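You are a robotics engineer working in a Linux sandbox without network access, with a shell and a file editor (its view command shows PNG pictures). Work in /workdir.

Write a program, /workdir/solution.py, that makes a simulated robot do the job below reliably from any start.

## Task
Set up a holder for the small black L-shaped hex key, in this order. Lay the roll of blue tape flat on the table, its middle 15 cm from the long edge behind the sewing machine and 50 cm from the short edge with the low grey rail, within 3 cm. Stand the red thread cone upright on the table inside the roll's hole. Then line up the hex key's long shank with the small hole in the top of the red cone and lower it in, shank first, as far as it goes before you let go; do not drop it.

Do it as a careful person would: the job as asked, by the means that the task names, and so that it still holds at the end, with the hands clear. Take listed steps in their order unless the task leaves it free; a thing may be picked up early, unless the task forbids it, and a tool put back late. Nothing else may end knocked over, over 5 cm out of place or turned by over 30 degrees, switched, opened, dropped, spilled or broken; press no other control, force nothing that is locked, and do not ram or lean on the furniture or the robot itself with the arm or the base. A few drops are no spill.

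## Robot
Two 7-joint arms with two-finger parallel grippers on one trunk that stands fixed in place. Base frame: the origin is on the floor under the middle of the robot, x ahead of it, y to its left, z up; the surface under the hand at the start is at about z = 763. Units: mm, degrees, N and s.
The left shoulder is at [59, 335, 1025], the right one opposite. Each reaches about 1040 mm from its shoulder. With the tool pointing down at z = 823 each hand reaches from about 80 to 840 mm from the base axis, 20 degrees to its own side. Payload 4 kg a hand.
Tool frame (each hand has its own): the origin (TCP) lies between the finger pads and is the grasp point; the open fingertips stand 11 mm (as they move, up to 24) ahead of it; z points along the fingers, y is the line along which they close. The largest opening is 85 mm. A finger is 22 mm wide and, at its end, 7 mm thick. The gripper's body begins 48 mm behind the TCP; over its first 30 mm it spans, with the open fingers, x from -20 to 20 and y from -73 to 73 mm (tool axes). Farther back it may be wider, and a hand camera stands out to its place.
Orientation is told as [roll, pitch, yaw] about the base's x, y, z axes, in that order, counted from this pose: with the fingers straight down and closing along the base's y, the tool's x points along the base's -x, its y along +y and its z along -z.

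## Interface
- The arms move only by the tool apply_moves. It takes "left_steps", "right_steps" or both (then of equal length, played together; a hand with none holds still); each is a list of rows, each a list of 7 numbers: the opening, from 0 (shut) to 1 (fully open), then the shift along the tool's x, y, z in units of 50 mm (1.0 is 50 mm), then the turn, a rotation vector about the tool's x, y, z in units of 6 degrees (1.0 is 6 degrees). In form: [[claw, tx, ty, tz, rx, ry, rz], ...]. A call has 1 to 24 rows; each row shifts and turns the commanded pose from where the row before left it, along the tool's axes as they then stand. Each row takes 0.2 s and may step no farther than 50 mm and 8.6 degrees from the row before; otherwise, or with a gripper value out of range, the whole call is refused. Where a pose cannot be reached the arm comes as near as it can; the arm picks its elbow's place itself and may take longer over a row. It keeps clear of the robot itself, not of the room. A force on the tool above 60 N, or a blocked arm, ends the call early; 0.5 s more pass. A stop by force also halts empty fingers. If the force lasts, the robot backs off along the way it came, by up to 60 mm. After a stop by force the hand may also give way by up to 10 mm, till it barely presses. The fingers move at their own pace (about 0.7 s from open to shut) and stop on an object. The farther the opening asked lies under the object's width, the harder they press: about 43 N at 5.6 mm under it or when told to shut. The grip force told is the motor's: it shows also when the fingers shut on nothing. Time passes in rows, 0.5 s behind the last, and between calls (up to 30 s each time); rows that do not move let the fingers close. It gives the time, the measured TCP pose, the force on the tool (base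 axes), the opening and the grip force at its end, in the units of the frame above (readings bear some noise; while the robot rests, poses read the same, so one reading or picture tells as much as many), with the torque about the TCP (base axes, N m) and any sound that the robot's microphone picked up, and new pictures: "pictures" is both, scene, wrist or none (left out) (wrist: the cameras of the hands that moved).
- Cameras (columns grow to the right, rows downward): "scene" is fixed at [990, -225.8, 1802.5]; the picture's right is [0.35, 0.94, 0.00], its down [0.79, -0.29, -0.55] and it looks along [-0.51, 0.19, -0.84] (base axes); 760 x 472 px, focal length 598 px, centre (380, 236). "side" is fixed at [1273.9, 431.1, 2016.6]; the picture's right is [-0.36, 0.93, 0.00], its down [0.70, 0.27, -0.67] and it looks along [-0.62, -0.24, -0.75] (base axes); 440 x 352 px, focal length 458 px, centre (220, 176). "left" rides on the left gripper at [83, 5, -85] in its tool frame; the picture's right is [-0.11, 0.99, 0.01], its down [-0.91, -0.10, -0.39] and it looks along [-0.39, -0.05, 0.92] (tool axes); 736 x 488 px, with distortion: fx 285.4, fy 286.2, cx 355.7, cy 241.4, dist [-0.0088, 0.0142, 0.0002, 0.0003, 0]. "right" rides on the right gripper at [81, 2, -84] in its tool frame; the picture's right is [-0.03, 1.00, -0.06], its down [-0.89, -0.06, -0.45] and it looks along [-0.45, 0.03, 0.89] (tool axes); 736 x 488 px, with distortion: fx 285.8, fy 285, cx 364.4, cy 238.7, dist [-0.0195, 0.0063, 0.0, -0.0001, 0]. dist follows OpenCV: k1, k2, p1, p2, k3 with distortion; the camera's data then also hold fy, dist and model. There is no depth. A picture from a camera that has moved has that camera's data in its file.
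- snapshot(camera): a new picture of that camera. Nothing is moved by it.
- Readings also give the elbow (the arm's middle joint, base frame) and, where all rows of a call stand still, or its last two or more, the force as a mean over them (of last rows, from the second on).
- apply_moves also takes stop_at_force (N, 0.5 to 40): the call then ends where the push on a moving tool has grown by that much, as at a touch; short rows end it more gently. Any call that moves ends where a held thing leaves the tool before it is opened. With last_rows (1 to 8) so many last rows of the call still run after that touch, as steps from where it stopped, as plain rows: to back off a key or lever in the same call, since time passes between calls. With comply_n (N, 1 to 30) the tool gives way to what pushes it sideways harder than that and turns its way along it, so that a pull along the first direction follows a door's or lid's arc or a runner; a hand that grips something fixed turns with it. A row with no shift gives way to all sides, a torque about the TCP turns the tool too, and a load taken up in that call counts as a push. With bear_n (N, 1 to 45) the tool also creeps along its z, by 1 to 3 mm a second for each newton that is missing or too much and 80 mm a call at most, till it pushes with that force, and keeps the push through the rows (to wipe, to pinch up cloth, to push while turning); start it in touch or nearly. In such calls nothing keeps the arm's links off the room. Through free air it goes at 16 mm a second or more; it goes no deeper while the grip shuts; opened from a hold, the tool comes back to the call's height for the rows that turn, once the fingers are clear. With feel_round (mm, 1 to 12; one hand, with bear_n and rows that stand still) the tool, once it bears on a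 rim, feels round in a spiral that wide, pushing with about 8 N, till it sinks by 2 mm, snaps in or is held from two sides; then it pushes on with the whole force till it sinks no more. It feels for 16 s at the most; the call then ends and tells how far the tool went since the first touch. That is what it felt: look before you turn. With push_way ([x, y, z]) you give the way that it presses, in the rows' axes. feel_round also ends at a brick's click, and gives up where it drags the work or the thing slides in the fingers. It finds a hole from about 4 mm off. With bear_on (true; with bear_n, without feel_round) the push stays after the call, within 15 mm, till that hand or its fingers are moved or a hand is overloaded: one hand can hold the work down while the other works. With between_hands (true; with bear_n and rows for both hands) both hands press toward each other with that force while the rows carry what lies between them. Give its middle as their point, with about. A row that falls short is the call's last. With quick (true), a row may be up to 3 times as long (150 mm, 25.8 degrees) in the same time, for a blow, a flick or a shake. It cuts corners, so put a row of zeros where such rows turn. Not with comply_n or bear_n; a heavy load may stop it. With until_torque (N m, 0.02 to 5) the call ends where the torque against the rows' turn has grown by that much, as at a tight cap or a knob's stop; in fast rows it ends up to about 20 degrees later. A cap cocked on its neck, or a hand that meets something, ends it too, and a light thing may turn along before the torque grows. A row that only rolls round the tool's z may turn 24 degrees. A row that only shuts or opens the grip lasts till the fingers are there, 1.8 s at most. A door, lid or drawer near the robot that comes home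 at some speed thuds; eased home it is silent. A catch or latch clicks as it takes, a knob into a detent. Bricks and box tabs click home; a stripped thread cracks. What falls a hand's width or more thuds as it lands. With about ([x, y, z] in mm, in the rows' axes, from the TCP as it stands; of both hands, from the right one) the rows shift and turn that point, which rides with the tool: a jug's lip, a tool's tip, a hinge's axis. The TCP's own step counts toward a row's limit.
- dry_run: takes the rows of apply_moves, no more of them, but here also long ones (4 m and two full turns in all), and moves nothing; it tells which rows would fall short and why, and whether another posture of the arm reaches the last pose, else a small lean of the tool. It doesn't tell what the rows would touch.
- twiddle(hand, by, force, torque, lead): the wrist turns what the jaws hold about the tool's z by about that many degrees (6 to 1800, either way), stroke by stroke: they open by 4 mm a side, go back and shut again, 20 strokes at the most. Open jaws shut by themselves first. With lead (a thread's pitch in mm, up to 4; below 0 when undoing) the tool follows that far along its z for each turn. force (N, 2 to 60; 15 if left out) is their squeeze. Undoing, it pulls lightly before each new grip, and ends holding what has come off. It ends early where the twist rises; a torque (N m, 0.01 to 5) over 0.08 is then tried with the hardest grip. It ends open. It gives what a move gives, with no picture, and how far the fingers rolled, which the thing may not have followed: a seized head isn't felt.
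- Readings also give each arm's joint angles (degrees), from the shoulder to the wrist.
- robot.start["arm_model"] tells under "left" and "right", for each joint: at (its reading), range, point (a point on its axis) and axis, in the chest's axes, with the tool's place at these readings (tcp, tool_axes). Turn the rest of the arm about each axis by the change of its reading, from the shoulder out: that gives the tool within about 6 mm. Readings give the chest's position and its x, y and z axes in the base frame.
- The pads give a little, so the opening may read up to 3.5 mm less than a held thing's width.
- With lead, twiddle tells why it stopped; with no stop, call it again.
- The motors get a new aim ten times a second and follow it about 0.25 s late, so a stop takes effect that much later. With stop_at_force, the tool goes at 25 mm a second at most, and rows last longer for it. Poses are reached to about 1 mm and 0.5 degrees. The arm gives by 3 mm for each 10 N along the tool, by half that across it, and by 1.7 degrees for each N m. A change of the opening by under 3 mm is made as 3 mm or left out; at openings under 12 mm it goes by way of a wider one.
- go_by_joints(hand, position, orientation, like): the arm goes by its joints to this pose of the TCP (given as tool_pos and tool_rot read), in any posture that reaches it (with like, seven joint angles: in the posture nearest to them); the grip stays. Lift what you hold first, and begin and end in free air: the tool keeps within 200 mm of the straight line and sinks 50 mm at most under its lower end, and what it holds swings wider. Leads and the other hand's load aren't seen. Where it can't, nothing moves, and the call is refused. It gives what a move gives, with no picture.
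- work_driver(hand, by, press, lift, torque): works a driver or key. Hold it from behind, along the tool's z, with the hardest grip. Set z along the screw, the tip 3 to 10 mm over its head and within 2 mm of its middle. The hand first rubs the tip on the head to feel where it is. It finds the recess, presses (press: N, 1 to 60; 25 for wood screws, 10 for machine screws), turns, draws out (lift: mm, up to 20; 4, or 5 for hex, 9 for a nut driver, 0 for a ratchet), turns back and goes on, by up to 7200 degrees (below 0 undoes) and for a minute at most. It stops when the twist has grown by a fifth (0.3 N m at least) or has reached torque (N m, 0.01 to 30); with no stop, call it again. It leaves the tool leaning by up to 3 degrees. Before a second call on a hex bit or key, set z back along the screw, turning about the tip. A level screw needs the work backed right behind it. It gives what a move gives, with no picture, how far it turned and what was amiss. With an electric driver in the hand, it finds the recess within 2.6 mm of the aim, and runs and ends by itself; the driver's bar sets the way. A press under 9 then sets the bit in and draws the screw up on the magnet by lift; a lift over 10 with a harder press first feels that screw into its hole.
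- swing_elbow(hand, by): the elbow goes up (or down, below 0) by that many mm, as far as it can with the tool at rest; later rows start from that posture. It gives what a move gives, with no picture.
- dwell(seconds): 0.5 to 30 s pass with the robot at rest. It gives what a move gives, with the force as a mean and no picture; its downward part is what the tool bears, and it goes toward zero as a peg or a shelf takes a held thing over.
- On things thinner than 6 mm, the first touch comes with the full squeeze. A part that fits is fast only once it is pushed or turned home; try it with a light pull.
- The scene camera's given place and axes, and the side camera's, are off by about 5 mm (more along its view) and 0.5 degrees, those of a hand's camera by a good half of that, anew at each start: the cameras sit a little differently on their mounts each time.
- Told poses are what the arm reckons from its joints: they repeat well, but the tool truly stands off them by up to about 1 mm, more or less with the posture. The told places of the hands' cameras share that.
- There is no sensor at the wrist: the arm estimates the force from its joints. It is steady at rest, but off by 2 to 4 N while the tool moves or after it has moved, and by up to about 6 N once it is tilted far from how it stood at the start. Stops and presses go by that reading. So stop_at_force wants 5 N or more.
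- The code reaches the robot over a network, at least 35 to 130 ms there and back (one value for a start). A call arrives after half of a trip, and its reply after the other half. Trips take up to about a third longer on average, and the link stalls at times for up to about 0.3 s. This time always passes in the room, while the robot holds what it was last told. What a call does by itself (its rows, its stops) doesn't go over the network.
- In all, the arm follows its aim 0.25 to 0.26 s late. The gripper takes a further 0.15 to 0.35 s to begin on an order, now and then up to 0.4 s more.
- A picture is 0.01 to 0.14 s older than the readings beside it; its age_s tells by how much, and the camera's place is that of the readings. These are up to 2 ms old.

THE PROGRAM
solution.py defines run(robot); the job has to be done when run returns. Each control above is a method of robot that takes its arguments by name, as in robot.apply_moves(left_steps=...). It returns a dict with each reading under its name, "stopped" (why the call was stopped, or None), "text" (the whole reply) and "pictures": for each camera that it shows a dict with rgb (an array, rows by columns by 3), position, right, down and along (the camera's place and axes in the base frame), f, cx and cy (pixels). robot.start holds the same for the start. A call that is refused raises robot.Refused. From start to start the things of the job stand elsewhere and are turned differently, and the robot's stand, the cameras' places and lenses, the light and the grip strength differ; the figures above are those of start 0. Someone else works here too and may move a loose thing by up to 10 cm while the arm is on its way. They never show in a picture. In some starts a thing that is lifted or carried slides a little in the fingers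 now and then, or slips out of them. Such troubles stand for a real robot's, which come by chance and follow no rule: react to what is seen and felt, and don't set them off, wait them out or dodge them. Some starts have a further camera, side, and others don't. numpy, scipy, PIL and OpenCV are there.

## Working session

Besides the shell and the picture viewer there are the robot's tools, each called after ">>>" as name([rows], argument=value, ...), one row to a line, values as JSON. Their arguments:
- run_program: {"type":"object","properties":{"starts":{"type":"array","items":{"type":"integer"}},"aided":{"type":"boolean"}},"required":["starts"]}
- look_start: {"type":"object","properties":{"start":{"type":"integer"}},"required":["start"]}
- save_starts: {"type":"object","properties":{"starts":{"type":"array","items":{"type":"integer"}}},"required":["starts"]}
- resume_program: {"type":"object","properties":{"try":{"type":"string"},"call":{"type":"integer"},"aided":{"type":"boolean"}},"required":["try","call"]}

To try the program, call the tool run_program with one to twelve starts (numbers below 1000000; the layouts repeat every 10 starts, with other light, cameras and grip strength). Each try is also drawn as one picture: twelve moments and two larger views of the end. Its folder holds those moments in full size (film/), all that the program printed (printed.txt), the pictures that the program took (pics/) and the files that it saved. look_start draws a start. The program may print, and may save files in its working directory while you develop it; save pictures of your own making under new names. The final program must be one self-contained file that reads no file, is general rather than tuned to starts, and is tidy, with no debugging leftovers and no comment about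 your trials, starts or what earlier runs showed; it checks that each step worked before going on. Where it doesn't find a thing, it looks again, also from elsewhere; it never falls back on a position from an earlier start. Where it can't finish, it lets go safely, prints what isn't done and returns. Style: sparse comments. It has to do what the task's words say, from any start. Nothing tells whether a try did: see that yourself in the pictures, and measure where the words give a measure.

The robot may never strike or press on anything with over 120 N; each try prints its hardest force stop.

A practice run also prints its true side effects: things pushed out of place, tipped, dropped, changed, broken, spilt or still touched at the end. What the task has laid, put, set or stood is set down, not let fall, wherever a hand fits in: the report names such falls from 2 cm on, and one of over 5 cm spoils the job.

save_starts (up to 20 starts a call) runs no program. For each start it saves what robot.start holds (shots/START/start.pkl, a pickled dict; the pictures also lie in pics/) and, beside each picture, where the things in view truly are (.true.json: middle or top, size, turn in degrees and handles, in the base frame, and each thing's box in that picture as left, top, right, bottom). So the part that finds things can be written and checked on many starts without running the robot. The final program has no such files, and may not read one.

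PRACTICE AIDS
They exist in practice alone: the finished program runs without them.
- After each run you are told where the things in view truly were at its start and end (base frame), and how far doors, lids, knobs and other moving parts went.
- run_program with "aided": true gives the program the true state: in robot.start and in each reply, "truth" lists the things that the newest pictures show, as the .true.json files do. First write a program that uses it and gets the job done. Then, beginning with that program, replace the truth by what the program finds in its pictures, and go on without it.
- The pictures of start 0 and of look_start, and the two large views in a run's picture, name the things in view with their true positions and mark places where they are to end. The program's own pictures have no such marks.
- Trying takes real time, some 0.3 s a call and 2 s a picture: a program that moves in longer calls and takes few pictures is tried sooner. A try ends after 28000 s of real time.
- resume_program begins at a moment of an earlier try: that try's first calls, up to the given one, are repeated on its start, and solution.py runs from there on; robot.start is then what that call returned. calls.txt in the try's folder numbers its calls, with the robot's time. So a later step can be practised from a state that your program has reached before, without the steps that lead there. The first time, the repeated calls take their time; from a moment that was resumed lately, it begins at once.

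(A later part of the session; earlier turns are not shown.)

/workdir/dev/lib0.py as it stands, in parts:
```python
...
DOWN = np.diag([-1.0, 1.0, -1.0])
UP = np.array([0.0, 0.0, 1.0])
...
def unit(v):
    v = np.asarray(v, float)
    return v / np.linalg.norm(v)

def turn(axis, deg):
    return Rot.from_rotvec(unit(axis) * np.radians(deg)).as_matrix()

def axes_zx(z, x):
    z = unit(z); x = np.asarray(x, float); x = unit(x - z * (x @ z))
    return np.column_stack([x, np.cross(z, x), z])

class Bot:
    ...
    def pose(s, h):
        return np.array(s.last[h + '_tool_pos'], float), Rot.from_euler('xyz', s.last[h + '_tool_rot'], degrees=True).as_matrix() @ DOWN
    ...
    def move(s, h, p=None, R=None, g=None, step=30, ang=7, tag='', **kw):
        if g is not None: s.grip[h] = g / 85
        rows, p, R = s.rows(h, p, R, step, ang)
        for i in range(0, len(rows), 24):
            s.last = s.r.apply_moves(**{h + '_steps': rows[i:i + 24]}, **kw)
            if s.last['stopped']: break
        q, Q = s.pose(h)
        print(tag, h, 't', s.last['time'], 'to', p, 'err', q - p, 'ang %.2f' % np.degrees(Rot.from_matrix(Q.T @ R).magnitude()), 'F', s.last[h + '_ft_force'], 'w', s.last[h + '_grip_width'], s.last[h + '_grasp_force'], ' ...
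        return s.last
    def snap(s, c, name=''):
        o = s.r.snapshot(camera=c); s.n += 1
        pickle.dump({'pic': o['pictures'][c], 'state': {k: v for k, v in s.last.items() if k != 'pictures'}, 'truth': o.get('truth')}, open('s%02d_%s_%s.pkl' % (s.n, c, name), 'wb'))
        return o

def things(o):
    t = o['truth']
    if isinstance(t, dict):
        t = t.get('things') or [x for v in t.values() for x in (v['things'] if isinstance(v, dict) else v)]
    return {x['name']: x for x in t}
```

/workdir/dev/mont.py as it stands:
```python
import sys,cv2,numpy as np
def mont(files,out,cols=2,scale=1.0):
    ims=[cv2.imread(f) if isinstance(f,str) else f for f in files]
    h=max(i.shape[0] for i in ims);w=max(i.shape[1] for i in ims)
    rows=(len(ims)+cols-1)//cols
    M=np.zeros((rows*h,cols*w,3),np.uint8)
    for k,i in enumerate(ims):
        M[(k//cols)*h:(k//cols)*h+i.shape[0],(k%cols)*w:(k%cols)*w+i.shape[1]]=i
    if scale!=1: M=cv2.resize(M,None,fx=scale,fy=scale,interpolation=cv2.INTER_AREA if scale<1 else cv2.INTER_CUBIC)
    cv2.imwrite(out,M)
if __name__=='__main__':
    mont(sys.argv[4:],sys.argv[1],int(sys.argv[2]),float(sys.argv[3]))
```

```bash
cd /workdir; ls runs/002_start0 runs/002_start0/*/; cut -c1-330 runs/002_start0/printed.txt | grep -v '^\[{'; grep -o "'hex key'[^}]*" runs/002_start0/printed.txt; head -5 runs/002_start0/calls.txt
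```

```text
runs/002_start0:
calls.txt
film
film.png
pics
printed.txt
s01_right_key.pkl
s02_right_key.pkl
s03_right_held.pkl
s04_right_held.pkl
s05_right_over.pkl
s06_left_over.pkl
s07_scene_over.pkl
s08_left_in.pkl
s09_right_in.pkl
s10_left_in.pkl
s11_left_in.pkl
s12_right_in.pkl
solution.py

runs/002_start0/film/:
00_0s.png
01_6s.png
02_6s.png
03_11s.png
04_17s.png
05_17s.png
06_23s.png
07_23s.png
08_26s.png
09_32s.png
10_32s.png
11_35s.png

runs/002_start0/pics/:
000_left.json
000_left.png
000_right.json
000_right.png
000_scene.json
000_scene.png
000_side.json
000_side.png
004_right.json
004_right.png
006_right.json
006_right.png
012_right.json
012_right.png
014_right.json
014_right.png
020_right.json
020_right.png
022_left.json
022_left.png
023_scene.json
023_scene.png
026_left.json
026_left.png
027_right.json
027_right.png
029_left.json
029_left.png
031_left.json
031_left.png
032_right.json
032_right.png
 left t 2.4 to [ 400.  380. 1100.] err [-0.3  0.7 -0.5] ang 0.10 F [-1.4, -0.1, 0.9] w 85.2 0.0 q [-65.3, 12.7, -69.3, 90.8, 11.8, 84.6, 175.5] stop None
 right t 5.6 to [525.26 -85.41 893.  ] err [0.44 1.01 0.  ] ang 0.32 F [-0.2, -0.6, -1.1] w 30.4 0.2 q [-6.6, 63.4, -81.0, 81.2, 62.2, 86.0, 175.3] stop None
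taken
dict_keys(['stopped', 'text', 'taken', 'truth', 'pictures'])
 right t 6.8 to [525.26 -85.41 813.  ] err [-0.16 -0.09  0.5 ] ang 0.22 F [-0.5, 0.3, -0.5] w 30.4 0.0 q [-6.6, 69.4, -76.5, 86.4, 68.2, 78.6, 172.1] stop None
 right t 10.9 to [525.26 -85.41 773.  ] err [-0.46 -1.19 13.4 ] ang 0.22 F [-1.0, -0.9, 0.3] w 30.4 0.1 q [-6.5, 71.3, -74.3, 87.5, 70.0, 76.0, 171.2] stop stopped in row 17 (right hand): the force on the tool changed by as much as was asked; the commanded pose now lies on the row's line, as far along as the tool got
time: 10.9
left_tool_pos: [399.6, 380.2, 1099.6]
left_tool_rot: [0.0, 0.0, 0.0]
left_ft_force: [-1.4, -0.8, 1.0]
left_torque: [0.15, -0.35, -0.24]
left_grip_width: 85.2
left_grasp_force: 0.0
left_joint angles: [-65.0, 12.6, -69.0, 90.8, 11.8, 84.7, 175.4]
left_elbow: [88.0, 412.0, 1436.8]
right_tool_pos: [524.8, -86.6, 786.4]
right_tool_rot: [-0.1, 0.0, 67.2]
right_ft_force: [-1.0, -0.9, 0.3]
right_torque: [0.1, 0.18, 0.07]
right_grip_width: 30.4
right_grasp_force: 0.1
right_joint angles: [-6.5, 71.3, -74.3, 87.5, 70.0, 76.0, 171.2]
right_elbow: [452.9, -385.0, 1166.0]
right joints allow a turn about the tool's z of: [360.0, 0.0]
chest position: [0.0, -0.0, 1024.8]
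chest axes: [[1.0, 0.0, 0.0], [0.0, 1.0, 0.0], [0.0, 0.0, 1.0]]
stopped in row 17 (right hand): the force on the tool changed by as much as was asked; the commanded pose now lies on the row's line, as far along as the tool got
still right t 11.6 to [524.8 -86.6 786.4] err [0.2 0.1 0. ] ang 0.10 F [-0.7, -0.6, -0.2] w 30.4 0.1 q [-6.4, 71.2, -74.3, 87.5, 70.1, 76.0, 171.2] stop None
 right t 12.4 to [525.  -86.5 787.9] err [ 0.1  0.2 -0.5] ang 0.00 F [-0.6, -0.6, -0.6] w 30.4 0.1 q [-6.5, 71.1, -74.4, 87.5, 70.0, 76.1, 171.2] stop None
 right t 13.9 to [525.1 -86.3 787.4] err [0. 0. 0.] ang 0.00 F [-0.7, -0.5, -0.6] w 2.8 37.3 q [-6.5, 71.1, -74.4, 87.5, 70.0, 76.1, 171.2] stop None
time: 13.9
left_tool_pos: [399.7, 380.2, 1099.6]
left_tool_rot: [0.0, 0.0, 0.0]
left_ft_force: [-1.4, -0.7, 1.0]
left_mean force: [-1.47, -0.77, 0.97]
left_torque: [0.15, -0.35, -0.24]
left_grip_width: 85.2
left_grasp_force: 0.0
left_joint angles: [-65.0, 12.6, -69.0, 90.8, 11.8, 84.7, 175.4]
left_elbow: [88.0, 412.0, 1436.8]
right_tool_pos: [525.1, -86.3, 787.4]
right_tool_rot: [-0.1, -0.1, 67.2]
right_ft_force: [-0.7, -0.5, -0.6]
right_mean force: [-0.61, -0.54, -0.56]
right_torque: [0.19, 0.1, 0.02]
right_grip_width: 2.8
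right_grasp_force: 37.3
right_joint angles: [-6.5, 71.1, -74.4, 87.5, 70.0, 76.1, 171.2]
right_elbow: [452.9, -385.0, 1167.1]
right joints allow a turn about the tool's z of: [360.0, 0.0]
chest position: [0.0, -0.0, 1024.8]
chest axes: [[1.0, 0.0, 0.0], [0.0, 1.0, 0.0], [0.0, 0.0, 1.0]]
 right t 14.9 to [525.  -86.5 826.4] err [-0.2  0.4  0.6] ang 0.00 F [-0.2, -0.1, -0.8] w 2.8 37.6 q [-6.7, 67.6, -76.4, 86.0, 66.4, 79.0, 172.9] stop None
 right t 17.1 to [ 525.   -86.5 1016.4] err [ 0.3 -0.6  0. ] ang 0.10 F [-0.5, 0.0, -0.9] w 2.8 37.4 q [-3.5, 64.5, -103.1, 68.7, 69.7, 110.2, 175.4] stop None
{'stopped': None, 'text': 'every row is in reach', 'every row is in reach': '', 'truth': [{'name': 'masking tape', 'centre': [488.0, 192.0, 775.0], 'size': [114.0, 114.0, 25.0], 'yaw': 116.0, 'tilt': 0, 'foot_top_z': [763.0, 788.0]}, {'name': "table's back leaf", 'top': [391.0, 80.0, 763.0], 'size': [1180.0, 270.0], 'yaw': 95.0}
 right t 22.5 to [327.  62. 976.] err [-0.2  1.   0. ] ang 0.10 F [-0.8, -2.7, -1.3] w 2.0 36.3 q [-29.8, 96.4, -79.3, 136.1, 20.7, -17.6, 81.1] stop None
 left t 26.1 to [357. 214. 911.] err [-0.5  0.3 -0.1] ang 0.25 F [-0.1, 1.8, 1.9] w 85.2 0.0 q [-53.8, 62.1, -45.8, 111.4, -23.3, 64.1, 136.2] stop None
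 right t 31.6 to [327.  62. 866.] err [ 0.7  0.3 26.2] ang 0.14 F [-1.0, -3.7, 0.1] w 2.0 36.4 q [-33.2, 109.9, -71.1, 131.3, 28.2, -11.6, 89.2] stop stopped in row 24 (right hand): the force on the tool changed by as much as was asked; the commanded pose now lies on the row's line, as far along as the tool got
 right t 33.2 to [327.7  62.3 892.2] err [-0.1  0.   0. ] ang 0.10 F [-1.4, -3.8, -0.9] w 14.0 0.0 q [-33.2, 109.9, -71.1, 131.3, 28.2, -11.6, 89.2] stop None
 right t 34.8 to [327.6  12.3 892.2] err [-1.  -0.1  1.2] ang 0.33 F [-1.3, -3.6, 2.3] w 14.0 0.0 q [-43.7, 110.2, -70.0, 133.3, 29.8, -3.3, 88.7] stop None
'hex key', 'centre': [551.0, -67.0, 764.0], 'size': [95.0, 36.0, 3.0], 'yaw': -113.0, 'tilt': 0, 'foot_top_z': [763.0, 766.0], 'handles': [[540.0, -52.0, 764.0]]
'hex key', 'centre': [551.0, -68.0, 994.0], 'size': [95.0, 36.0, 3.0], 'yaw': -113.0, 'tilt': 1, 'foot_top_z': [992.0, 996.0], 'handles': [[540.0, -53.0, 993.0]]
'hex key', 'centre': [311.0, 86.0, 948.0], 'size': [95.0, 36.0, 3.0], 'yaw': -146.0, 'tilt': 90, 'foot_top_z': [900.0, 996.0], 'handles': [[327.0, 87.0, 939.0]]
'hex key', 'centre': [311.0, 86.0, 948.0], 'size': [95.0, 36.0, 3.0], 'yaw': -175.0, 'tilt': 90, 'foot_top_z': [900.0, 995.0], 'handles': [[327.0, 86.0, 938.0]]
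'hex key', 'centre': [311.0, 86.0, 948.0], 'size': [95.0, 36.0, 3.0], 'yaw': -176.0, 'tilt': 90, 'foot_top_z': [900.0, 995.0], 'handles': [[327.0, 86.0, 938.0]]
'hex key', 'centre': [312.0, 86.0, 864.0], 'size': [95.0, 36.0, 3.0], 'yaw': -171.0, 'tilt': 90, 'foot_top_z': [817.0, 912.0], 'handles': [[328.0, 86.0, 855.0]]
'hex key', 'centre': [303.0, 90.0, 837.0], 'size': [95.0, 36.0, 3.0], 'yaw': -7.0, 'tilt': 90, 'foot_top_z': [788.0, 887.0], 'handles': [[318.0, 88.0, 826.0]]
'hex key', 'centre': [306.0, 51.0, 842.0], 'size': [95.0, 36.0, 3.0], 'yaw': -55.0, 'tilt': 103, 'foot_top_z': [792.0, 891.0], 'handles': [[320.0, 51.0, 829.0]]
1 2.4 s apply_moves
2 5.6 s apply_moves
3 5.6 s snapshot
4 6.8 s apply_moves
5 6.8 s snapshot
```

View /workdir/runs/002_start0/film.png

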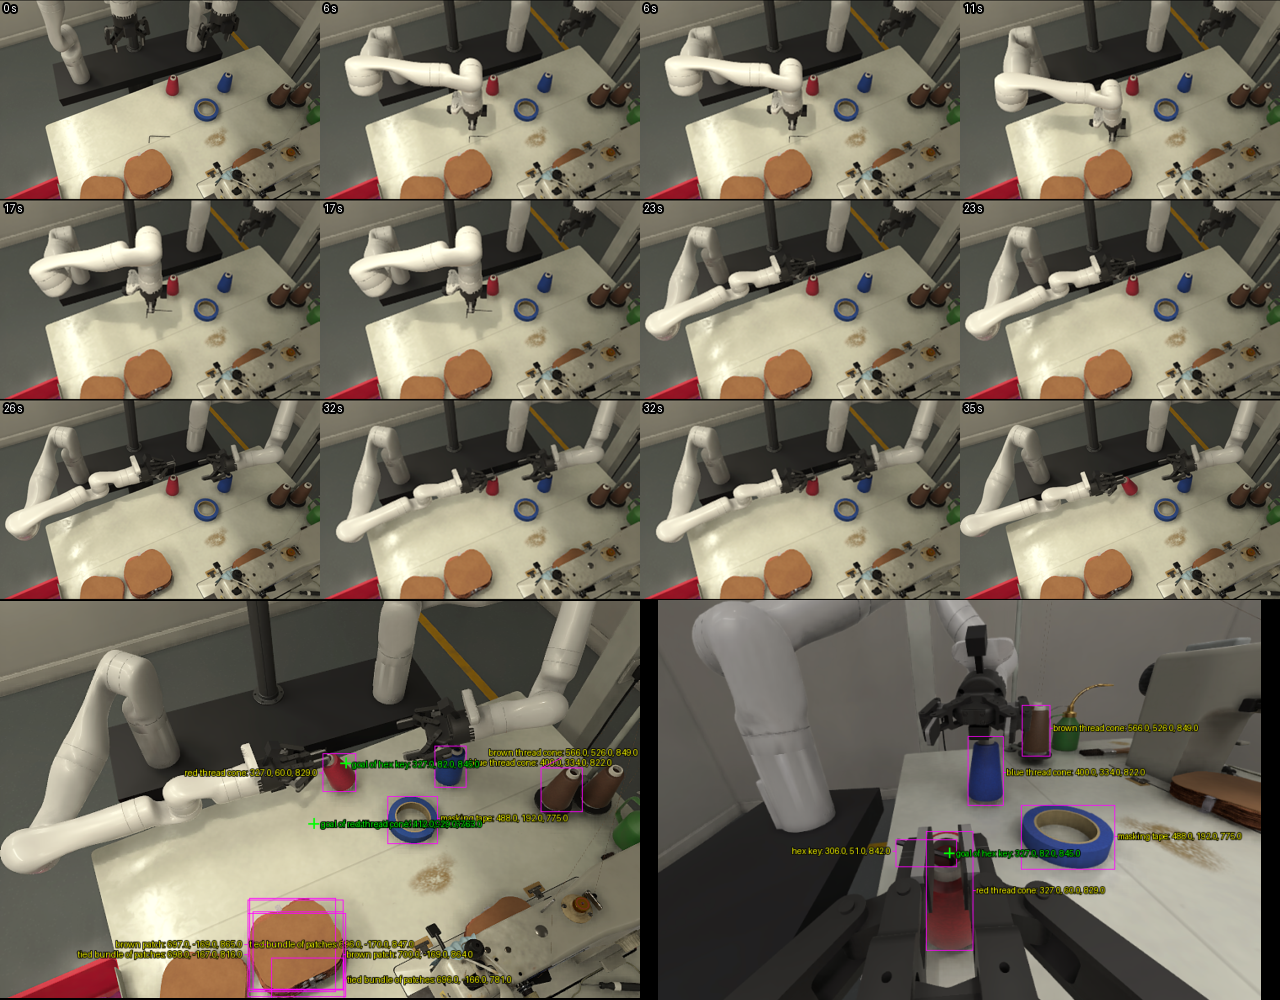

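```bash
cd /workdir; P=runs/002_start0/pics; python3 dev/mont.py dev/m1.png 3 0.9 $P/004_right.png $P/006_right.png $P/014_right.png $P/020_right.png $P/022_left.png $P/026_left.png $P/027_right.png $P/029_left.png $P/031_left.png
```

```text
(no output)
```

View /workdir/dev/m1.png

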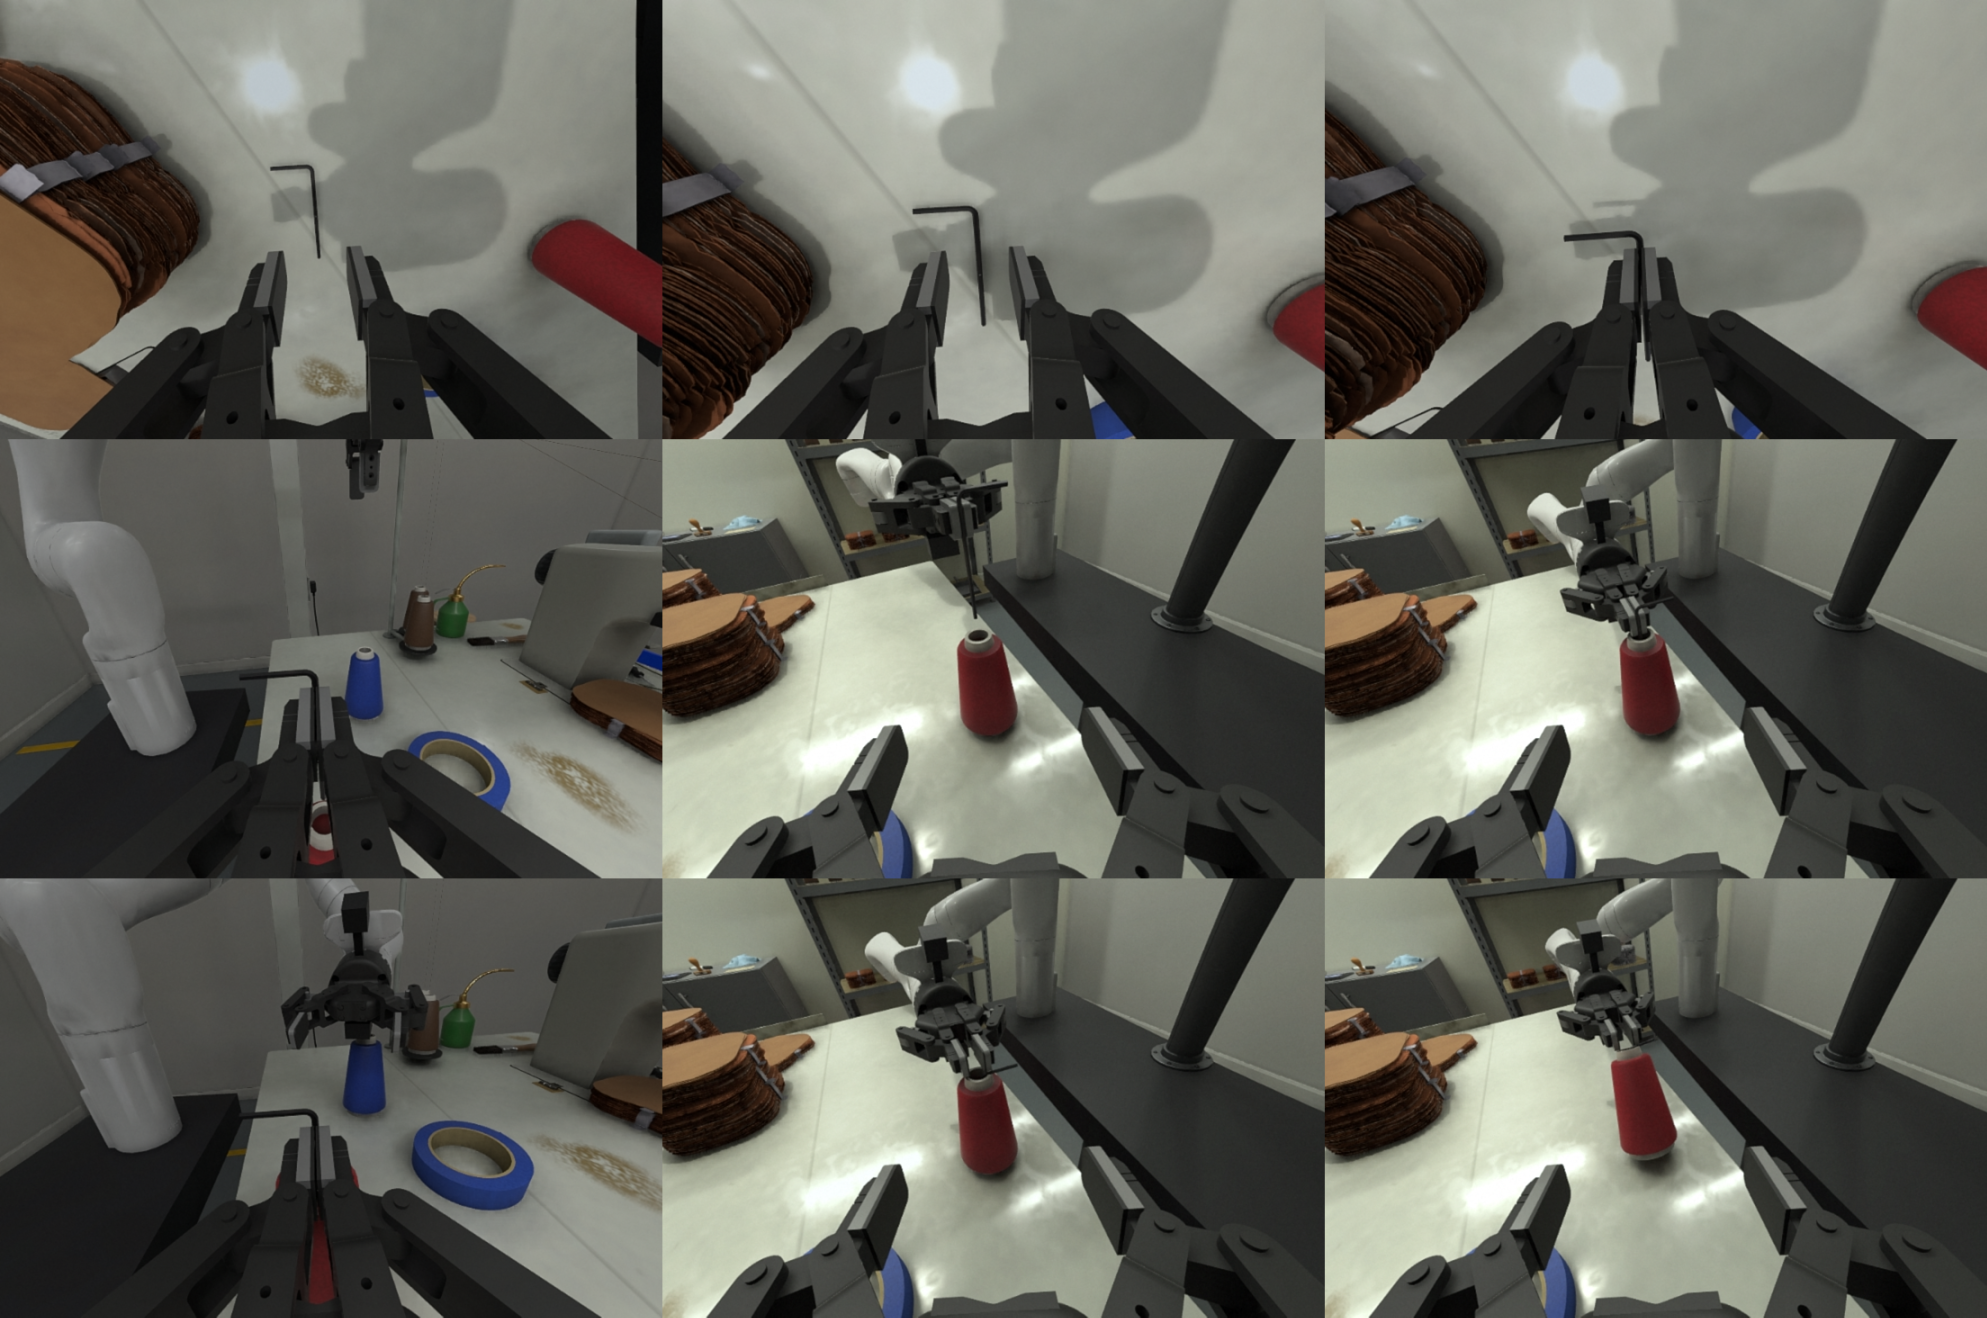

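```bash
cd /workdir; cat > dev/kin0.py <<'E'

def rz(a):
    c, s = np.cos(a), np.sin(a)
    return np.array([[c, -s, 0], [s, c, 0], [0, 0, 1]])

def ry(a):
    c, s = np.cos(a), np.sin(a)
    return np.array([[c, 0, s], [0, 1, 0], [-s, 0, c]])

class Chain:
    def __init__(self, start, side):
        m = start['arm_model'][side]
        pts = np.array(m['point'] + [m['tcp']]) + start['chest position']
        axes = np.array(m['axis'] + m['tool_axes'])
        for i, q in enumerate(m['at']):
            R = turn(axes[i], -q)
            pts[i + 1:] = (pts[i + 1:] - pts[i]) @ R.T + pts[i]
            axes[i + 1:] = axes[i + 1:] @ R.T
        self.pts, self.axes = pts, axes
        self.sign = np.sign(axes[:7].sum(1))
        self.zero = np.round(axes[7:].T)
        self.shoulder = np.array([pts[0, 0], pts[0, 1], pts[1, 2]])
        self.upper, self.fore, self.hand = np.diff(pts[1::2, 2])
        self.range = np.array(m['range'])

    def solve(self, p, R, swing=0.0):
        wrist = p - R[:, 2] * self.hand
        d = np.linalg.norm(wrist - self.shoulder)
        e = (wrist - self.shoulder) / d
        a = (self.upper ** 2 - self.fore ** 2 + d * d) / (2 * d)
        if abs(a) >= self.upper:
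            return []
        n = turn(e, swing) @ unit(UP - e * e[2])
        elbow = self.shoulder + e * a + n * np.sqrt(self.upper ** 2 - a * a)
        u, f = unit(elbow - self.shoulder), unit(wrist - elbow)
        y = np.cross(n, e)
        A = np.column_stack([np.cross(y, u), y, u])
        q4 = np.arccos(u @ f)
        B = (A @ ry(q4)).T @ R @ self.zero.T
        def zyz(M, s):
            return [np.arctan2(s * M[1, 2], s * M[0, 2]), s * np.arccos(np.clip(M[2, 2], -1, 1)), np.arctan2(s * M[2, 1], -s * M[2, 0])]
        return [np.degrees(zyz(A, s) + [q4] + zyz(B, t)) * self.sign for s in (1, -1) for t in (1, -1)]
E
cat > dev/t_kin.py <<'E'
exec(open('dev/lib0.py').read()+open('dev/kin0.py').read())
d=pickle.load(open('shots/1/start.pkl','rb'))
for h in ('left','right'):
    c=Chain(d,h); print(c.pts,c.sign,c.zero,c.upper,c.fore,c.hand)
    R=Rot.from_euler('xyz', d[h + '_tool_rot'], degrees=True).as_matrix() @ DOWN
    print(d[h+'_joint angles']); print(np.array(c.solve(np.array(d[h+'_tool_pos']),R)))
for goal in ([367,-63],[412,-29],[450,30],[640,58],[686,-38]):
  for hd in (20,50,75,90,105):
    h=np.array([np.cos(np.radians(hd)),np.sin(np.radians(hd)),0]); x=np.cross(h,UP)
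    p=np.array([*goal,880.])-h*22-x*31
    print(goal,hd,[np.round(q).astype(int).tolist() for q in c.solve(p,axes_zx(h,x))[:1]+c.solve(p,axes_zx(h,x),30)[:1]+c.solve(p+UP*105,axes_zx(h,x),30)[:1]])
E
python3 dev/t_kin.py
```

```text
[[  60.1   330.3   896.4 ]
 [  60.07  335.63 1024.8 ]
 [  60.12  342.11 1235.16]
 [  60.12  335.68 1445.53]
 [  60.15  329.34 1653.95]
 [  60.17  329.08 1759.89]
 [  60.24  328.95 1927.29]
 [  60.3   328.97 2069.39]] [-1.  1.  1.  1.  1.  1.  1.] [[-1. -0.  0.]
 [ 0. -1. -0.]
 [ 0. -0.  1.]] 420.7296541047356 314.35622679990524 309.5016712683366
[30.7, 1.4, 0.4, 80.0, -0.1, 98.4, 149.7]
[[  30.66    1.43    0.     79.98   -0.04   98.44  149.44]
 [  30.66    1.43    0.     79.98  179.96  -98.44  -30.56]
 [-149.34   -1.43 -180.     79.98   -0.04   98.44  149.44]
 [-149.34   -1.43 -180.     79.98  179.96  -98.44  -30.56]]
[[  60.1  -329.7   896.4 ]
 [  60.08 -335.03 1024.8 ]
 [  60.14 -341.47 1235.19]
 [  60.1  -335.06 1445.6 ]
 [  60.15 -328.68 1654.08]
 [  60.15 -328.5  1760.04]
 [  60.18 -328.32 1927.44]
 [  60.21 -328.24 2069.54]] [ 1.  1. -1.  1. -1.  1. -1.] [[-1. -0. -0.]
 [ 0. -1. -0.]
 [-0. -0.  1.]] 420.80440405127024 314.4317358537928 309.5000572272197
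[30.6, 6.8, -5.1, 78.1, 0.6, 95.1, 144.4]
[[  35.14    6.57   -0.     78.34   -0.     95.08  144.86]
 [  35.14    6.57   -0.     78.34  180.    -95.08  -35.14]
 [-144.86   -6.57  180.     78.34   -0.     95.08  144.86]
 [-144.86   -6.57  180.     78.34  180.    -95.08  -35.14]]
[367, -63] 20 [[95, 81, 0, 147, 100, 101, 43], [73, 85, -23, 147, 98, 130, 49], [72, 64, -33, 156, 93, 126, 61]]
[367, -63] 50 [[25, 111, 0, 160, -86, 155, -176], [4, 114, -15, 160, -100, 129, -174]]
[367, -63] 75 [[-13, 79, 0, 145, -91, 91, 133], [-35, 83, -24, 145, -95, 61, 135], [-37, 62, -34, 153, -101, 62, 122]]
[367, -63] 90 [[-13, 69, 0, 131, -78, 85, 110], [-36, 74, -28, 131, -71, 57, 102], [-40, 57, -36, 137, -74, 59, 89]]
[367, -63] 105 [[-10, 66, 0, 117, -65, 89, 93], [-32, 72, -29, 117, -52, 64, 78], [-35, 57, -36, 122, -56, 68, 68]]
[412, -29] 20 [[82, 75, 0, 142, 113, 106, 56], [60, 80, -25, 142, 119, 133, 71], [57, 60, -35, 149, 115, 127, 84]]
[412, -29] 50 [[30, 92, 0, 154, -138, 149, 128], [9, 96, -20, 154, -126, 128, 156], [14, 77, -29, 166, -145, 131, 146]]
[412, -29] 75 [[-3, 73, 0, 139, -100, 96, 121], [-25, 78, -26, 139, -102, 67, 127], [-28, 59, -35, 146, -107, 65, 115]]
[412, -29] 90 [[-5, 67, 0, 125, -85, 89, 102], [-28, 73, -29, 125, -77, 60, 97], [-32, 56, -37, 130, -79, 61, 85]]
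[412, -29] 105 [[-4, 66, 0, 109, -71, 91, 86], [-25, 72, -30, 109, -56, 67, 74], [-28, 58, -36, 114, -59, 69, 64]]
[450, 30] 20 [[76, 69, 0, 131, 122, 101, 73], [54, 74, -28, 131, 134, 125, 93], [50, 57, -36, 137, 130, 118, 103]]
[450, 30] 50 [[39, 78, 0, 145, -166, 132, 100], [17, 83, -24, 145, -149, 120, 134], [16, 62, -34, 153, -164, 111, 126]]
[450, 30] 75 [[10, 69, 0, 132, -113, 99, 110], [-13, 75, -27, 132, -111, 71, 121], [-17, 57, -36, 138, -117, 66, 110]]
[450, 30] 90 [[4, 66, 0, 118, -94, 90, 95], [-18, 72, -29, 118, -85, 62, 95], [-21, 57, -37, 123, -87, 60, 83]]
[450, 30] 105 [[4, 67, 0, 102, -79, 92, 79], [-16, 72, -30, 102, -63, 67, 71], [-19, 59, -36, 106, -65, 68, 61]]
[640, 58] 20 [[50, 66, 0, 111, 150, 88, 91], [28, 72, -30, 111, 164, 99, 117], [25, 57, -36, 116, 157, 91, 122]]
[640, 58] 50 [[24, 66, 0, 115, -154, 92, 91], [2, 72, -29, 115, -146, 77, 115], [-1, 57, -36, 120, -153, 68, 112]]
[640, 58] 75 [[9, 68, 0, 97, -114, 84, 76], [-10, 73, -30, 97, -100, 60, 84], [-13, 60, -35, 102, -101, 55, 76]]
[640, 58] 90 [[6, 72, 0, 79, -95, 87, 61], [-10, 76, -30, 79, -74, 66, 59], [-12, 65, -33, 83, -74, 64, 51]]
[640, 58] 105 [[5, 80, 0, 55, -83, 97, 45], [-6, 83, -29, 55, -57, 82, 40], [-8, 72, -32, 60, -59, 82, 33]]
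[686, -38] 20 [[34, 66, 0, 117, 166, 93, 89], [12, 72, -29, 117, 178, 97, 117], [9, 57, -36, 122, 171, 88, 121]]
[686, -38] 50 [[8, 66, 0, 112, -138, 89, 89], [-13, 72, -30, 112, -131, 69, 109], [-16, 57, -36, 117, -135, 61, 103]]
[686, -38] 75 [[-2, 70, 0, 89, -102, 85, 69], [-20, 74, -30, 89, -84, 62, 70], [-23, 62, -34, 93, -84, 59, 61]]
[686, -38] 90 [[-4, 75, 0, 68, -87, 92, 53], [-18, 79, -30, 68, -63, 74, 48], [-20, 68, -33, 72, -64, 73, 41]]
[686, -38] 105 [[-3, 86, 0, 37, -80, 105, 35], [-11, 88, -29, 37, -53, 95, 30], [-12, 77, -31, 44, -55, 94, 25]]
```

```bash
cd /workdir; python3 - <<'E'
s=open('dev/lib0.py').read()
s=s.replace("""'stop', s.last['stopped'])
        return s.last""","""'stop', (s.last['stopped'] or '')[:150])
        s.log()
        return s.last
    def log(s):
        if 'truth' not in s.last: return
        s.T = getattr(s, 'T', {})
        for n, x in things(s.last).items():
            if n in ('masking tape', 'red thread cone', 'hex key', 'blue thread cone'):
                o = s.T.get(n)
                if o is None or o['centre'] != x['centre'] or o['tilt'] != x['tilt']:
                    print('       *', n, x['centre'], 'yaw', x['yaw'], 'tilt', x['tilt'], x['foot_top_z'], x.get('handles', ''))
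            s.T[n] = x
    def jump(s, h, p, R, swing=0):
        c = Chain(s.r.start, h)
        q0 = np.array(s.last[h + '_joint angles'])
        q = c.solve(np.array(p, float), R, swing)[0]
        s.last = s.r.go_by_joints(hand=h, position=[float(v) for v in p], orientation=[float(v) for v in Rot.from_matrix(R @ DOWN).as_euler('xyz', degrees=True)], like=[float(v) for v in q])
        print('jump', h, 't', s.last['time'], np.array(p), 'err', s.pose(h)[0] - p, 'like', q, 'got', s.last[h + '_joint angles'], s.last['stopped'])
        s.log()
        return s.last""")
open('dev/lib0.py','w').write(s)
E
cat > dev/e2.py <<'E'
def run(robot):
    b = Bot(robot); b.log(); T = b.T
    leaf = T["table's back leaf"]; zt = leaf['top'][2]; a = np.radians(leaf['yaw'])
    U = np.array([np.cos(a), np.sin(a), 0]); V = np.cross(U, UP)
    goal = np.array(leaf['top']) - 90 * U + 15 * V
    def at(n, h): return np.array(T[n]['centre'][:2] + [zt + h])
    # tape
    r = T['masking tape']['size'][0] * 0.42
    R = axes_zx(-UP, V)
    if np.linalg.norm(at('red thread cone', 0) - goal) < 100: goal = goal - U * 15
    b.move('left', [350, 420, 1150])
    b.jump('right', at('masking tape', 200) - U * r, R)
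    b.move('right', at('masking tape', 100) - U * r, R, g=45)
    b.snap('right', 'tape')
    b.move('right', at('masking tape', 60) - U * r, R)
    b.move('right', at('masking tape', 60) - U * r, R)
    b.move('right', at('masking tape', 28) - U * r, R, step=5, stop_at_force=8)
    b.move('right', g=0)
    b.move('right', at('masking tape', 48) - U * r, R, step=10)
    b.snap('right', 'tapeheld')
    p = b.pose('right')[0]; q = goal + UP * 48 - U * r
    for k in (1, 2, 3): b.move('right', p + (q - p) * k / 3, R, step=20)
    b.move('right', q - UP * 25, R, step=3, stop_at_force=6)
    b.move('right', g=45)
    b.move('right', q + UP * 200, R)
    b.move('right', q + UP * 250 - U * 200, R)
    # cone
    b.jump('left', at('red thread cone', 300), R)
    b.move('left', at('red thread cone', 200), R, g=70)
    b.snap('left', 'cone')
    b.move('left', at('red thread cone', 155), R)
    b.move('left', at('red thread cone', 155), R)
    b.snap('left', 'cone')
    b.move('left', at('red thread cone', 105), R, step=5, stop_at_force=8)
    b.move('left', g=0)
    b.snap('left', 'coneheld')
    b.move('left', at('red thread cone', 140), R, step=10)
    p = b.pose('left')[0]; q = at('masking tape', 140)
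    for k in (1, 2, 3): b.move('left', p + (q - p) * k / 3, R, step=20)
    q = at('masking tape', 140)
    b.move('left', q, R)
    b.snap('left', 'coneover')
    b.move('left', q - UP * 42, R, step=3, stop_at_force=6)
    b.move('left', g=70)
    b.move('left', q + UP * 60, R)
    b.snap('left', 'conein')
    b.move('left', q + UP * 200 + U * 250, R)
    # key
    def keypose(h):
        key = T['hex key']
        a = np.radians(key['yaw']); kx = np.array([np.cos(a), np.sin(a), 0]); ky = np.cross(UP, kx)
        corner = at('hex key', h) + kx * 46 - ky * 16.5
        return corner + ky * 30, axes_zx(-UP, -ky)
    b.jump('right', *keypose(200))
    b.move('right', *keypose(110), g=20)
    b.snap('right', 'key')
    b.move('right', *keypose(50))
    b.move('right', *keypose(50))
    b.snap('right', 'key')
    b.move('right', *keypose(15), step=2, stop_at_force=6)
    b.move('right', g=0)
    p, R = b.pose('right')
    b.move('right', p + UP * 20, step=10)
    b.snap('right', 'keyheld')
    S = goal - U * 170
    b.move('right', S + UP * 150, step=20)
    b.jump('right', S + UP * 150, axes_zx(-UP, V), 20)
    R2 = axes_zx(U, V)
    b.move('right', S + UP * 225, R2, ang=5)
    b.snap('right', 'keyup')
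    tcp = at('red thread cone', 225) - U * 22.5 - V * 32
    b.move('right', tcp, R2, step=20)
    b.move('left', at('red thread cone', 215) + U * 130 - V * 20, axes_zx(-UP - U * 0.5, V))
    b.snap('right', 'keyover'); b.snap('left', 'keyover')
    b.move('right', tcp - UP * 90, R2, step=5, stop_at_force=6)
    b.move('right', tcp - UP * 112, R2, step=1.5, stop_at_force=5)
    b.snap('right', 'keyin'); b.snap('left', 'keyin')
    b.move('right', g=16)
    p = b.pose('right')[0]
    b.move('right', p - V * 8 - U * 30, step=5)
    b.snap('right', 'keydone'); b.snap('left', 'keydone')
    b.move('right', p - U * 120 + UP * 100)
E
cat dev/lib0.py dev/kin0.py dev/e2.py > solution.py
```

```text
(no output)
```

>>> run_program(starts=[0,6], aided=true)

```text
start 0: the program ran to its end; ended at 118 s after 64 calls; force stops 0; side effects: none; picture: runs/003_start0/film.png
truly, at the start (base frame, mm): masking tape middle [488.0, 192.0, 775.0], turned 116.0 degrees; table's back leaf top [391.0, 80.0, 763.0], turned 95.0 degrees; red thread cone middle [327.0, 84.0, 822.0], turned 39.0 degrees; hex key middle [551.0, -67.0, 764.0], turned -113.0 degrees; blue thread cone middle [400.0, 334.0, 822.0], turned 102.0 degrees
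truly, at the end (base frame, mm): masking tape middle [415.0, -10.0, 775.0], turned 115.0 degrees; table's back leaf top [391.0, 80.0, 763.0], turned 95.0 degrees; red thread cone middle [414.0, -10.0, 822.0], turned 38.0 degrees; hex key middle [391.0, -12.0, 837.0], turned 6.0 degrees; blue thread cone middle [400.0, 334.0, 822.0], turned 102.0 degrees; brown patch middle [697.0, -169.0, 865.0], its own corners [[767.0, -223.0, 865.0], [738.0, -90.0, 865.0], [628.0, -114.0, 865.0], [657.0, -247.0, 865.0]], 100% lying open; brown patch middle [700.0, -169.0, 864.0], its own corners [[762.0, -232.0, 864.0], [757.0, -103.0, 864.0], [639.0, -106.0, 864.0], [650.0, -241.0, 864.0]], 100% lying open; tied bundle of patches middle [696.0, -170.0, 847.0], turned 96.0 degrees; tied bundle of patches middle [698.0, -167.0, 816.0], turned 98.0 degrees; tied bundle of patches middle [696.0, -166.0, 781.0], turned 97.0 degrees; brown patch middle [695.0, -361.0, 781.0], its own corners [[725.0, -444.0, 781.0], [771.0, -316.0, 781.0], [665.0, -278.0, 781.0], [619.0, -406.0, 781.0]], 100% lying open; brown patch middle [697.0, -363.0, 780.0], its own corners [[731.0, -444.0, 780.0], [770.0, -314.0, 780.0], [656.0, -286.0, 780.0], [623.0, -411.0, 780.0]], 100% lying open; tied bundle of patches middle [699.0, -362.0, 771.0], turned 67.0 degrees; foot lifter lever middle [795.0, 81.0, 878.0], turned to 80.0 degrees (shut 0.0, open 80.0)
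truly, parts that move: foot lifter lever turns from 0 (shut) to 80 (open) degrees: 80 at the start, 80 to 80 on the way, 80 at the end; foot pressure knob turns from -180 (shut) to 180 (open) degrees: 0 at the start, 0 to 0 on the way, 0 at the end; presser foot slides from 0 (shut) to 12 (open) mm: 12 at the start, 12 to 12 on the way, 12 at the end; bobbin slide plate slides from 0 (shut) to 50 (open) mm: 0 at the start, 0 to 0 on the way, 0 at the end
28.6 -177.7  913. ] err [-0.2  0.2  0.5] ang 0.14 F [-1.5, -0.1, -0.3] w 2.8 36.9 q [17.9, 21.5, -5.7, 106.7, 2.4, 52.1, 132.6] stop 
       * hex key [433.0, -130.0, 890.0] yaw -113.0 tilt 0 [889.0, 892.0] [[422.0, -115.0, 890.0]]
jump right t 97.2 [ 428.6 -177.7  913. ] err [-0.1 -0.1 -0.4] like [ -8.88  26.36 -43.64 107.08  21.9   55.23 -39.55] got [-6.4, 27.0, -40.2, 105.8, 21.0, 55.1, -38.0] None
       * hex key [446.0, -222.0, 890.0] yaw 95.0 tilt 0 [888.0, 892.0] [[463.0, -230.0, 890.0]]
 right t 101.5 to [ 428.6 -177.7  988. ] err [-0.2 -1.   0.8] ang 0.71 F [-0.8, -2.8, -2.4] w 2.8 36.5 q [-62.3, 84.6, -73.8, 109.3, -15.1, 51.2, 22.6] stop 
       * hex key [440.0, -154.0, 943.0] yaw -77.0 tilt 91 [895.0, 991.0] [[456.0, -153.0, 933.0]]
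 right t 103.8 to [384.08 -35.2  988.  ] err [-0.18  0.3  -1.4 ] ang 0.25 F [-1.6, -3.1, -1.9] w 2.8 37.5 q [-47.2, 89.9, -78.8, 123.5, -20.2, 20.3, 28.0] stop 
       * hex key [396.0, -11.0, 941.0] yaw 128.0 tilt 90 [893.0, 988.0] [[412.0, -10.0, 931.0]]
 left t 105.5 to [382.75 117.76 978.  ] err [ 0.85 -0.06  0.5 ] ang 0.22 F [-0.8, 1.2, 0.9] w 70.0 0.0 q [18.1, 8.9, 5.4, 117.1, -34.3, 50.8, 3.4] stop 
       * hex key [396.0, -12.0, 940.0] yaw 126.0 tilt 90 [893.0, 988.0] [[412.0, -10.0, 931.0]]
 right t 109.8 to [384.08 -35.2  898.  ] err [0.12 0.4  0.4 ] ang 0.51 F [-0.5, -3.3, -1.4] w 2.4 37.2 q [-47.2, 99.1, -69.6, 119.9, -13.8, 22.0, 34.4] stop 
       * hex key [396.0, -12.0, 852.0] yaw 93.0 tilt 89 [805.0, 900.0] [[412.0, -10.0, 843.0]]
 right t 113.0 to [384.08 -35.2  876.  ] err [-0.38 -0.1   6.7 ] ang 0.71 F [-0.5, -2.4, -1.5] w 2.4 37.9 q [-47.3, 101.3, -68.0, 118.1, -12.3, 24.0, 36.0] stop stopped in row 14 (right hand): the force on the tool changed by as much as was asked; the commanded pose now lies on the row's line, as far along as 
       * hex key [396.0, -11.0, 837.0] yaw -177.0 tilt 90 [789.0, 885.0] [[412.0, -10.0, 828.0]]
 right t 114.3 to [383.7 -35.3 882.7] err [ 0.5 -0.3  0.2] ang 0.54 F [-0.7, -3.9, -1.8] w 16.0 0.0 q [-47.3, 101.1, -67.9, 118.1, -12.6, 24.0, 35.6] stop 
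       * hex key [391.0, -12.0, 837.0] yaw 6.0 tilt 90 [788.0, 887.0] [[406.0, -10.0, 826.0]]
 right t 116.3 to [378.85 -66.18 882.9 ] err [-0.15  0.28 -0.4 ] ang 0.00 F [-1.2, -3.2, -1.8] w 16.0 0.0 q [-51.7, 99.5, -66.1, 118.7, -11.7, 28.2, 35.5] stop 
 right t 118.0 to [ 394.66 -155.14  982.9 ] err [-0.26 -0.36  0.7 ] ang 0.10 F [-1.2, -2.5, -1.0] w 16.0 0.0 q [-62.5, 83.9, -72.7, 116.6, -16.9, 44.9, 26.2] stop

start 6: the program ran to its end; ended at 115 s after 64 calls; force stops 0; side effects: none; picture: runs/003_start6/film.png
truly, at the start (base frame, mm): masking tape middle [338.0, 21.0, 766.0], turned -111.0 degrees; table's back leaf top [360.0, 65.0, 755.0], turned 88.0 degrees; red thread cone middle [452.0, 156.0, 814.0], turned -100.0 degrees; hex key middle [461.0, -204.0, 756.0], turned -125.0 degrees; brown patch middle [636.0, -217.0, 856.0], its own corners [[699.0, -279.0, 856.0], [685.0, -144.0, 856.0], [573.0, -155.0, 856.0], [587.0, -290.0, 856.0]], 100% lying open; brown patch middle [638.0, -218.0, 854.0], its own corners [[699.0, -278.0, 854.0], [693.0, -149.0, 854.0], [580.0, -151.0, 854.0], [582.0, -286.0, 854.0]], 100% lying open; brown patch middle [639.0, -218.0, 855.0], its own corners [[693.0, -288.0, 855.0], [702.0, -158.0, 855.0], [585.0, -148.0, 855.0], [581.0, -284.0, 855.0]], 100% lying open; tied bundle of patches middle [634.0, -218.0, 836.0], turned 89.0 degrees; tied bundle of patches middle [637.0, -216.0, 804.0], turned 91.0 degrees; blue thread cone middle [394.0, 324.0, 814.0], turned 128.0 degrees; tied bundle of patches middle [635.0, -214.0, 772.0], turned 91.0 degrees; foot pressure knob middle [819.0, 9.0, 1026.0], turned to 0.0 degrees (shut -180.0, open 180.0); foot lifter lever middle [761.0,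 20.0, 870.0], turned to 80.0 degrees (shut 0.0, open 80.0); gold bobbin middle [838.0, 207.0, 1019.0], turned 88.0 degrees; winder latch middle [837.0, 231.0, 1016.0], turned to 0.0 degrees (shut 0.0, open 22.0)
truly, at the end (base frame, mm): masking tape middle [372.0, -26.0, 766.0], turned -111.0 degrees; table's back leaf top [360.0, 65.0, 755.0], turned 88.0 degrees; red thread cone middle [371.0, -25.0, 814.0], turned -101.0 degrees; hex key middle [378.0, 57.0, 756.0], turned -176.0 degrees; blue thread cone middle [394.0, 324.0, 814.0], turned 128.0 degrees; brown patch middle [636.0, -217.0, 856.0], its own corners [[699.0, -279.0, 856.0], [685.0, -144.0, 856.0], [573.0, -155.0, 856.0], [587.0, -290.0, 856.0]], 100% lying open; brown patch middle [638.0, -218.0, 854.0], its own corners [[699.0, -278.0, 854.0], [693.0, -149.0, 854.0], [580.0, -151.0, 854.0], [582.0, -286.0, 854.0]], 100% lying open; brown patch middle [639.0, -218.0, 855.0], its own corners [[693.0, -288.0, 855.0], [702.0, -158.0, 855.0], [585.0, -148.0, 855.0], [581.0, -284.0, 855.0]], 100% lying open; tied bundle of patches middle [634.0, -218.0, 836.0], turned 89.0 degrees; tied bundle of patches middle [637.0, -216.0, 804.0], turned 91.0 degrees; tied bundle of patches middle [635.0, -214.0, 772.0], turned 91.0 degrees; foot lifter lever middle [761.0, 20.0, 870.0], turned to 80.0 degrees (shut 0.0, open 80.0)
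truly, parts that move: foot pressure knob turns from -180 (shut) to 180 (open) degrees: 0 at the start, 0 to 0 on the way, 0 at the end; foot lifter lever turns from 0 (shut) to 80 (open) degrees: 80 at the start, 80 to 80 on the way, 80 at the end; winder latch turns from 0 (shut) to 22 (open) degrees: 0 at the start, 0 to 0 on the way, 0 at the end
.0]]
jump right t 98.1 [ 365.92 -195.37  905.  ] err [-0.12 -0.03  0.  ] like [-17.91  21.61 -53.86 118.99  22.79  50.16 -51.  ] got [-17.6, 23.7, -54.0, 117.8, 25.0, 50.5, -52.3] None
       * hex key [377.0, -241.0, 886.0] yaw 88.0 tilt 5 [880.0, 891.0] [[393.0, -251.0, 886.0]]
 right t 102.5 to [ 365.92 -195.37  980.  ] err [-0.02  0.07 -0.7 ] ang 0.46 F [0.2, -0.9, -0.3] w 3.0 75.4 q [-76.6, 95.9, -82.3, 124.7, 5.4, 39.3, 4.4] stop 
       * hex key [380.0, -178.0, 934.0] yaw 84.0 tilt 85 [887.0, 982.0] [[396.0, -179.0, 925.0]]
 right t 104.8 to [338.23 -46.37 980.  ] err [ 0.27  0.07 -0.3 ] ang 0.36 F [-0.8, -1.7, -2.0] w 2.2 75.5 q [-52.7, 97.5, -81.0, 138.1, 6.3, 2.0, 5.7] stop 
       * hex key [353.0, -29.0, 934.0] yaw 92.0 tilt 84 [887.0, 982.0] [[369.0, -30.0, 925.0]]
 left t 106.7 to [355.55 105.62 970.  ] err [-0.05 -0.02 -0.3 ] ang 0.26 F [-0.7, 1.0, -0.5] w 70.3 0.1 q [19.0, 8.9, 3.5, 119.1, -34.6, 51.1, 8.4] stop 
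       * hex key [352.0, -29.0, 934.0] yaw 92.0 tilt 84 [887.0, 982.0] [[369.0, -30.0, 925.0]]
 right t 108.6 to [338.23 -46.37 890.  ] err [ 0.87  0.27 74.1 ] ang 0.68 F [-0.7, -0.3, 1.7] w 2.2 76.2 q [-53.0, 99.4, -78.7, 137.4, 7.9, 2.7, 7.4] stop stopped in row 5 (right hand): the force on the tool changed by as much as was asked; the commanded pose now lies on the row's line, as far along as t
       * hex key [354.0, -30.0, 919.0] yaw 95.0 tilt 83 [871.0, 966.0] [[370.0, -31.0, 909.0]]
 right t 109.9 to [338.23 -46.37 868.  ] err [ 0.37  0.57 95.9 ] ang 0.91 F [0.4, -1.1, 0.2] w 2.2 75.7 q [-53.0, 99.7, -78.7, 137.4, 8.1, 2.7, 7.6] stop stopped in row 3 (right hand): the force on the tool changed by as much as was asked; the commanded pose now lies on the row's line, as far along as t
       * hex key [353.0, -29.0, 919.0] yaw 97.0 tilt 83 [871.0, 966.0] [[370.0, -31.0, 909.0]]
 right t 111.3 to [338.6 -45.8 963.9] err [-0.1 -0.3  0.2] ang 0.62 F [-0.2, -0.8, -1.6] w 15.9 0.2 q [-53.0, 99.5, -78.7, 137.5, 7.8, 2.7, 7.3] stop 
       * hex key [363.0, 67.0, 799.0] yaw -158.0 tilt 88 [758.0, 840.0] [[379.0, 74.0, 790.0]]
 right t 113.3 to [329.46 -75.8  964.1 ] err [-0.06 -0.3  -0.3 ] ang 0.14 F [-0.2, -0.4, -1.7] w 15.9 0.1 q [-59.6, 98.9, -77.9, 138.3, 7.9, 8.3, 7.5] stop 
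       * hex key [378.0, 57.0, 756.0] yaw -176.0 tilt 0 [754.0, 757.0] [[386.0, 73.0, 756.0]]
 right t 115.2 to [ 334.31 -166.03 1064.1 ] err [-0.71 -0.37 -0.2 ] ang 0.14 F [-0.1, -1.2, -0.6] w 15.9 0.0 q [-75.6, 86.8, -94.0, 132.6, -3.3, 30.9, -1.7] stop
```

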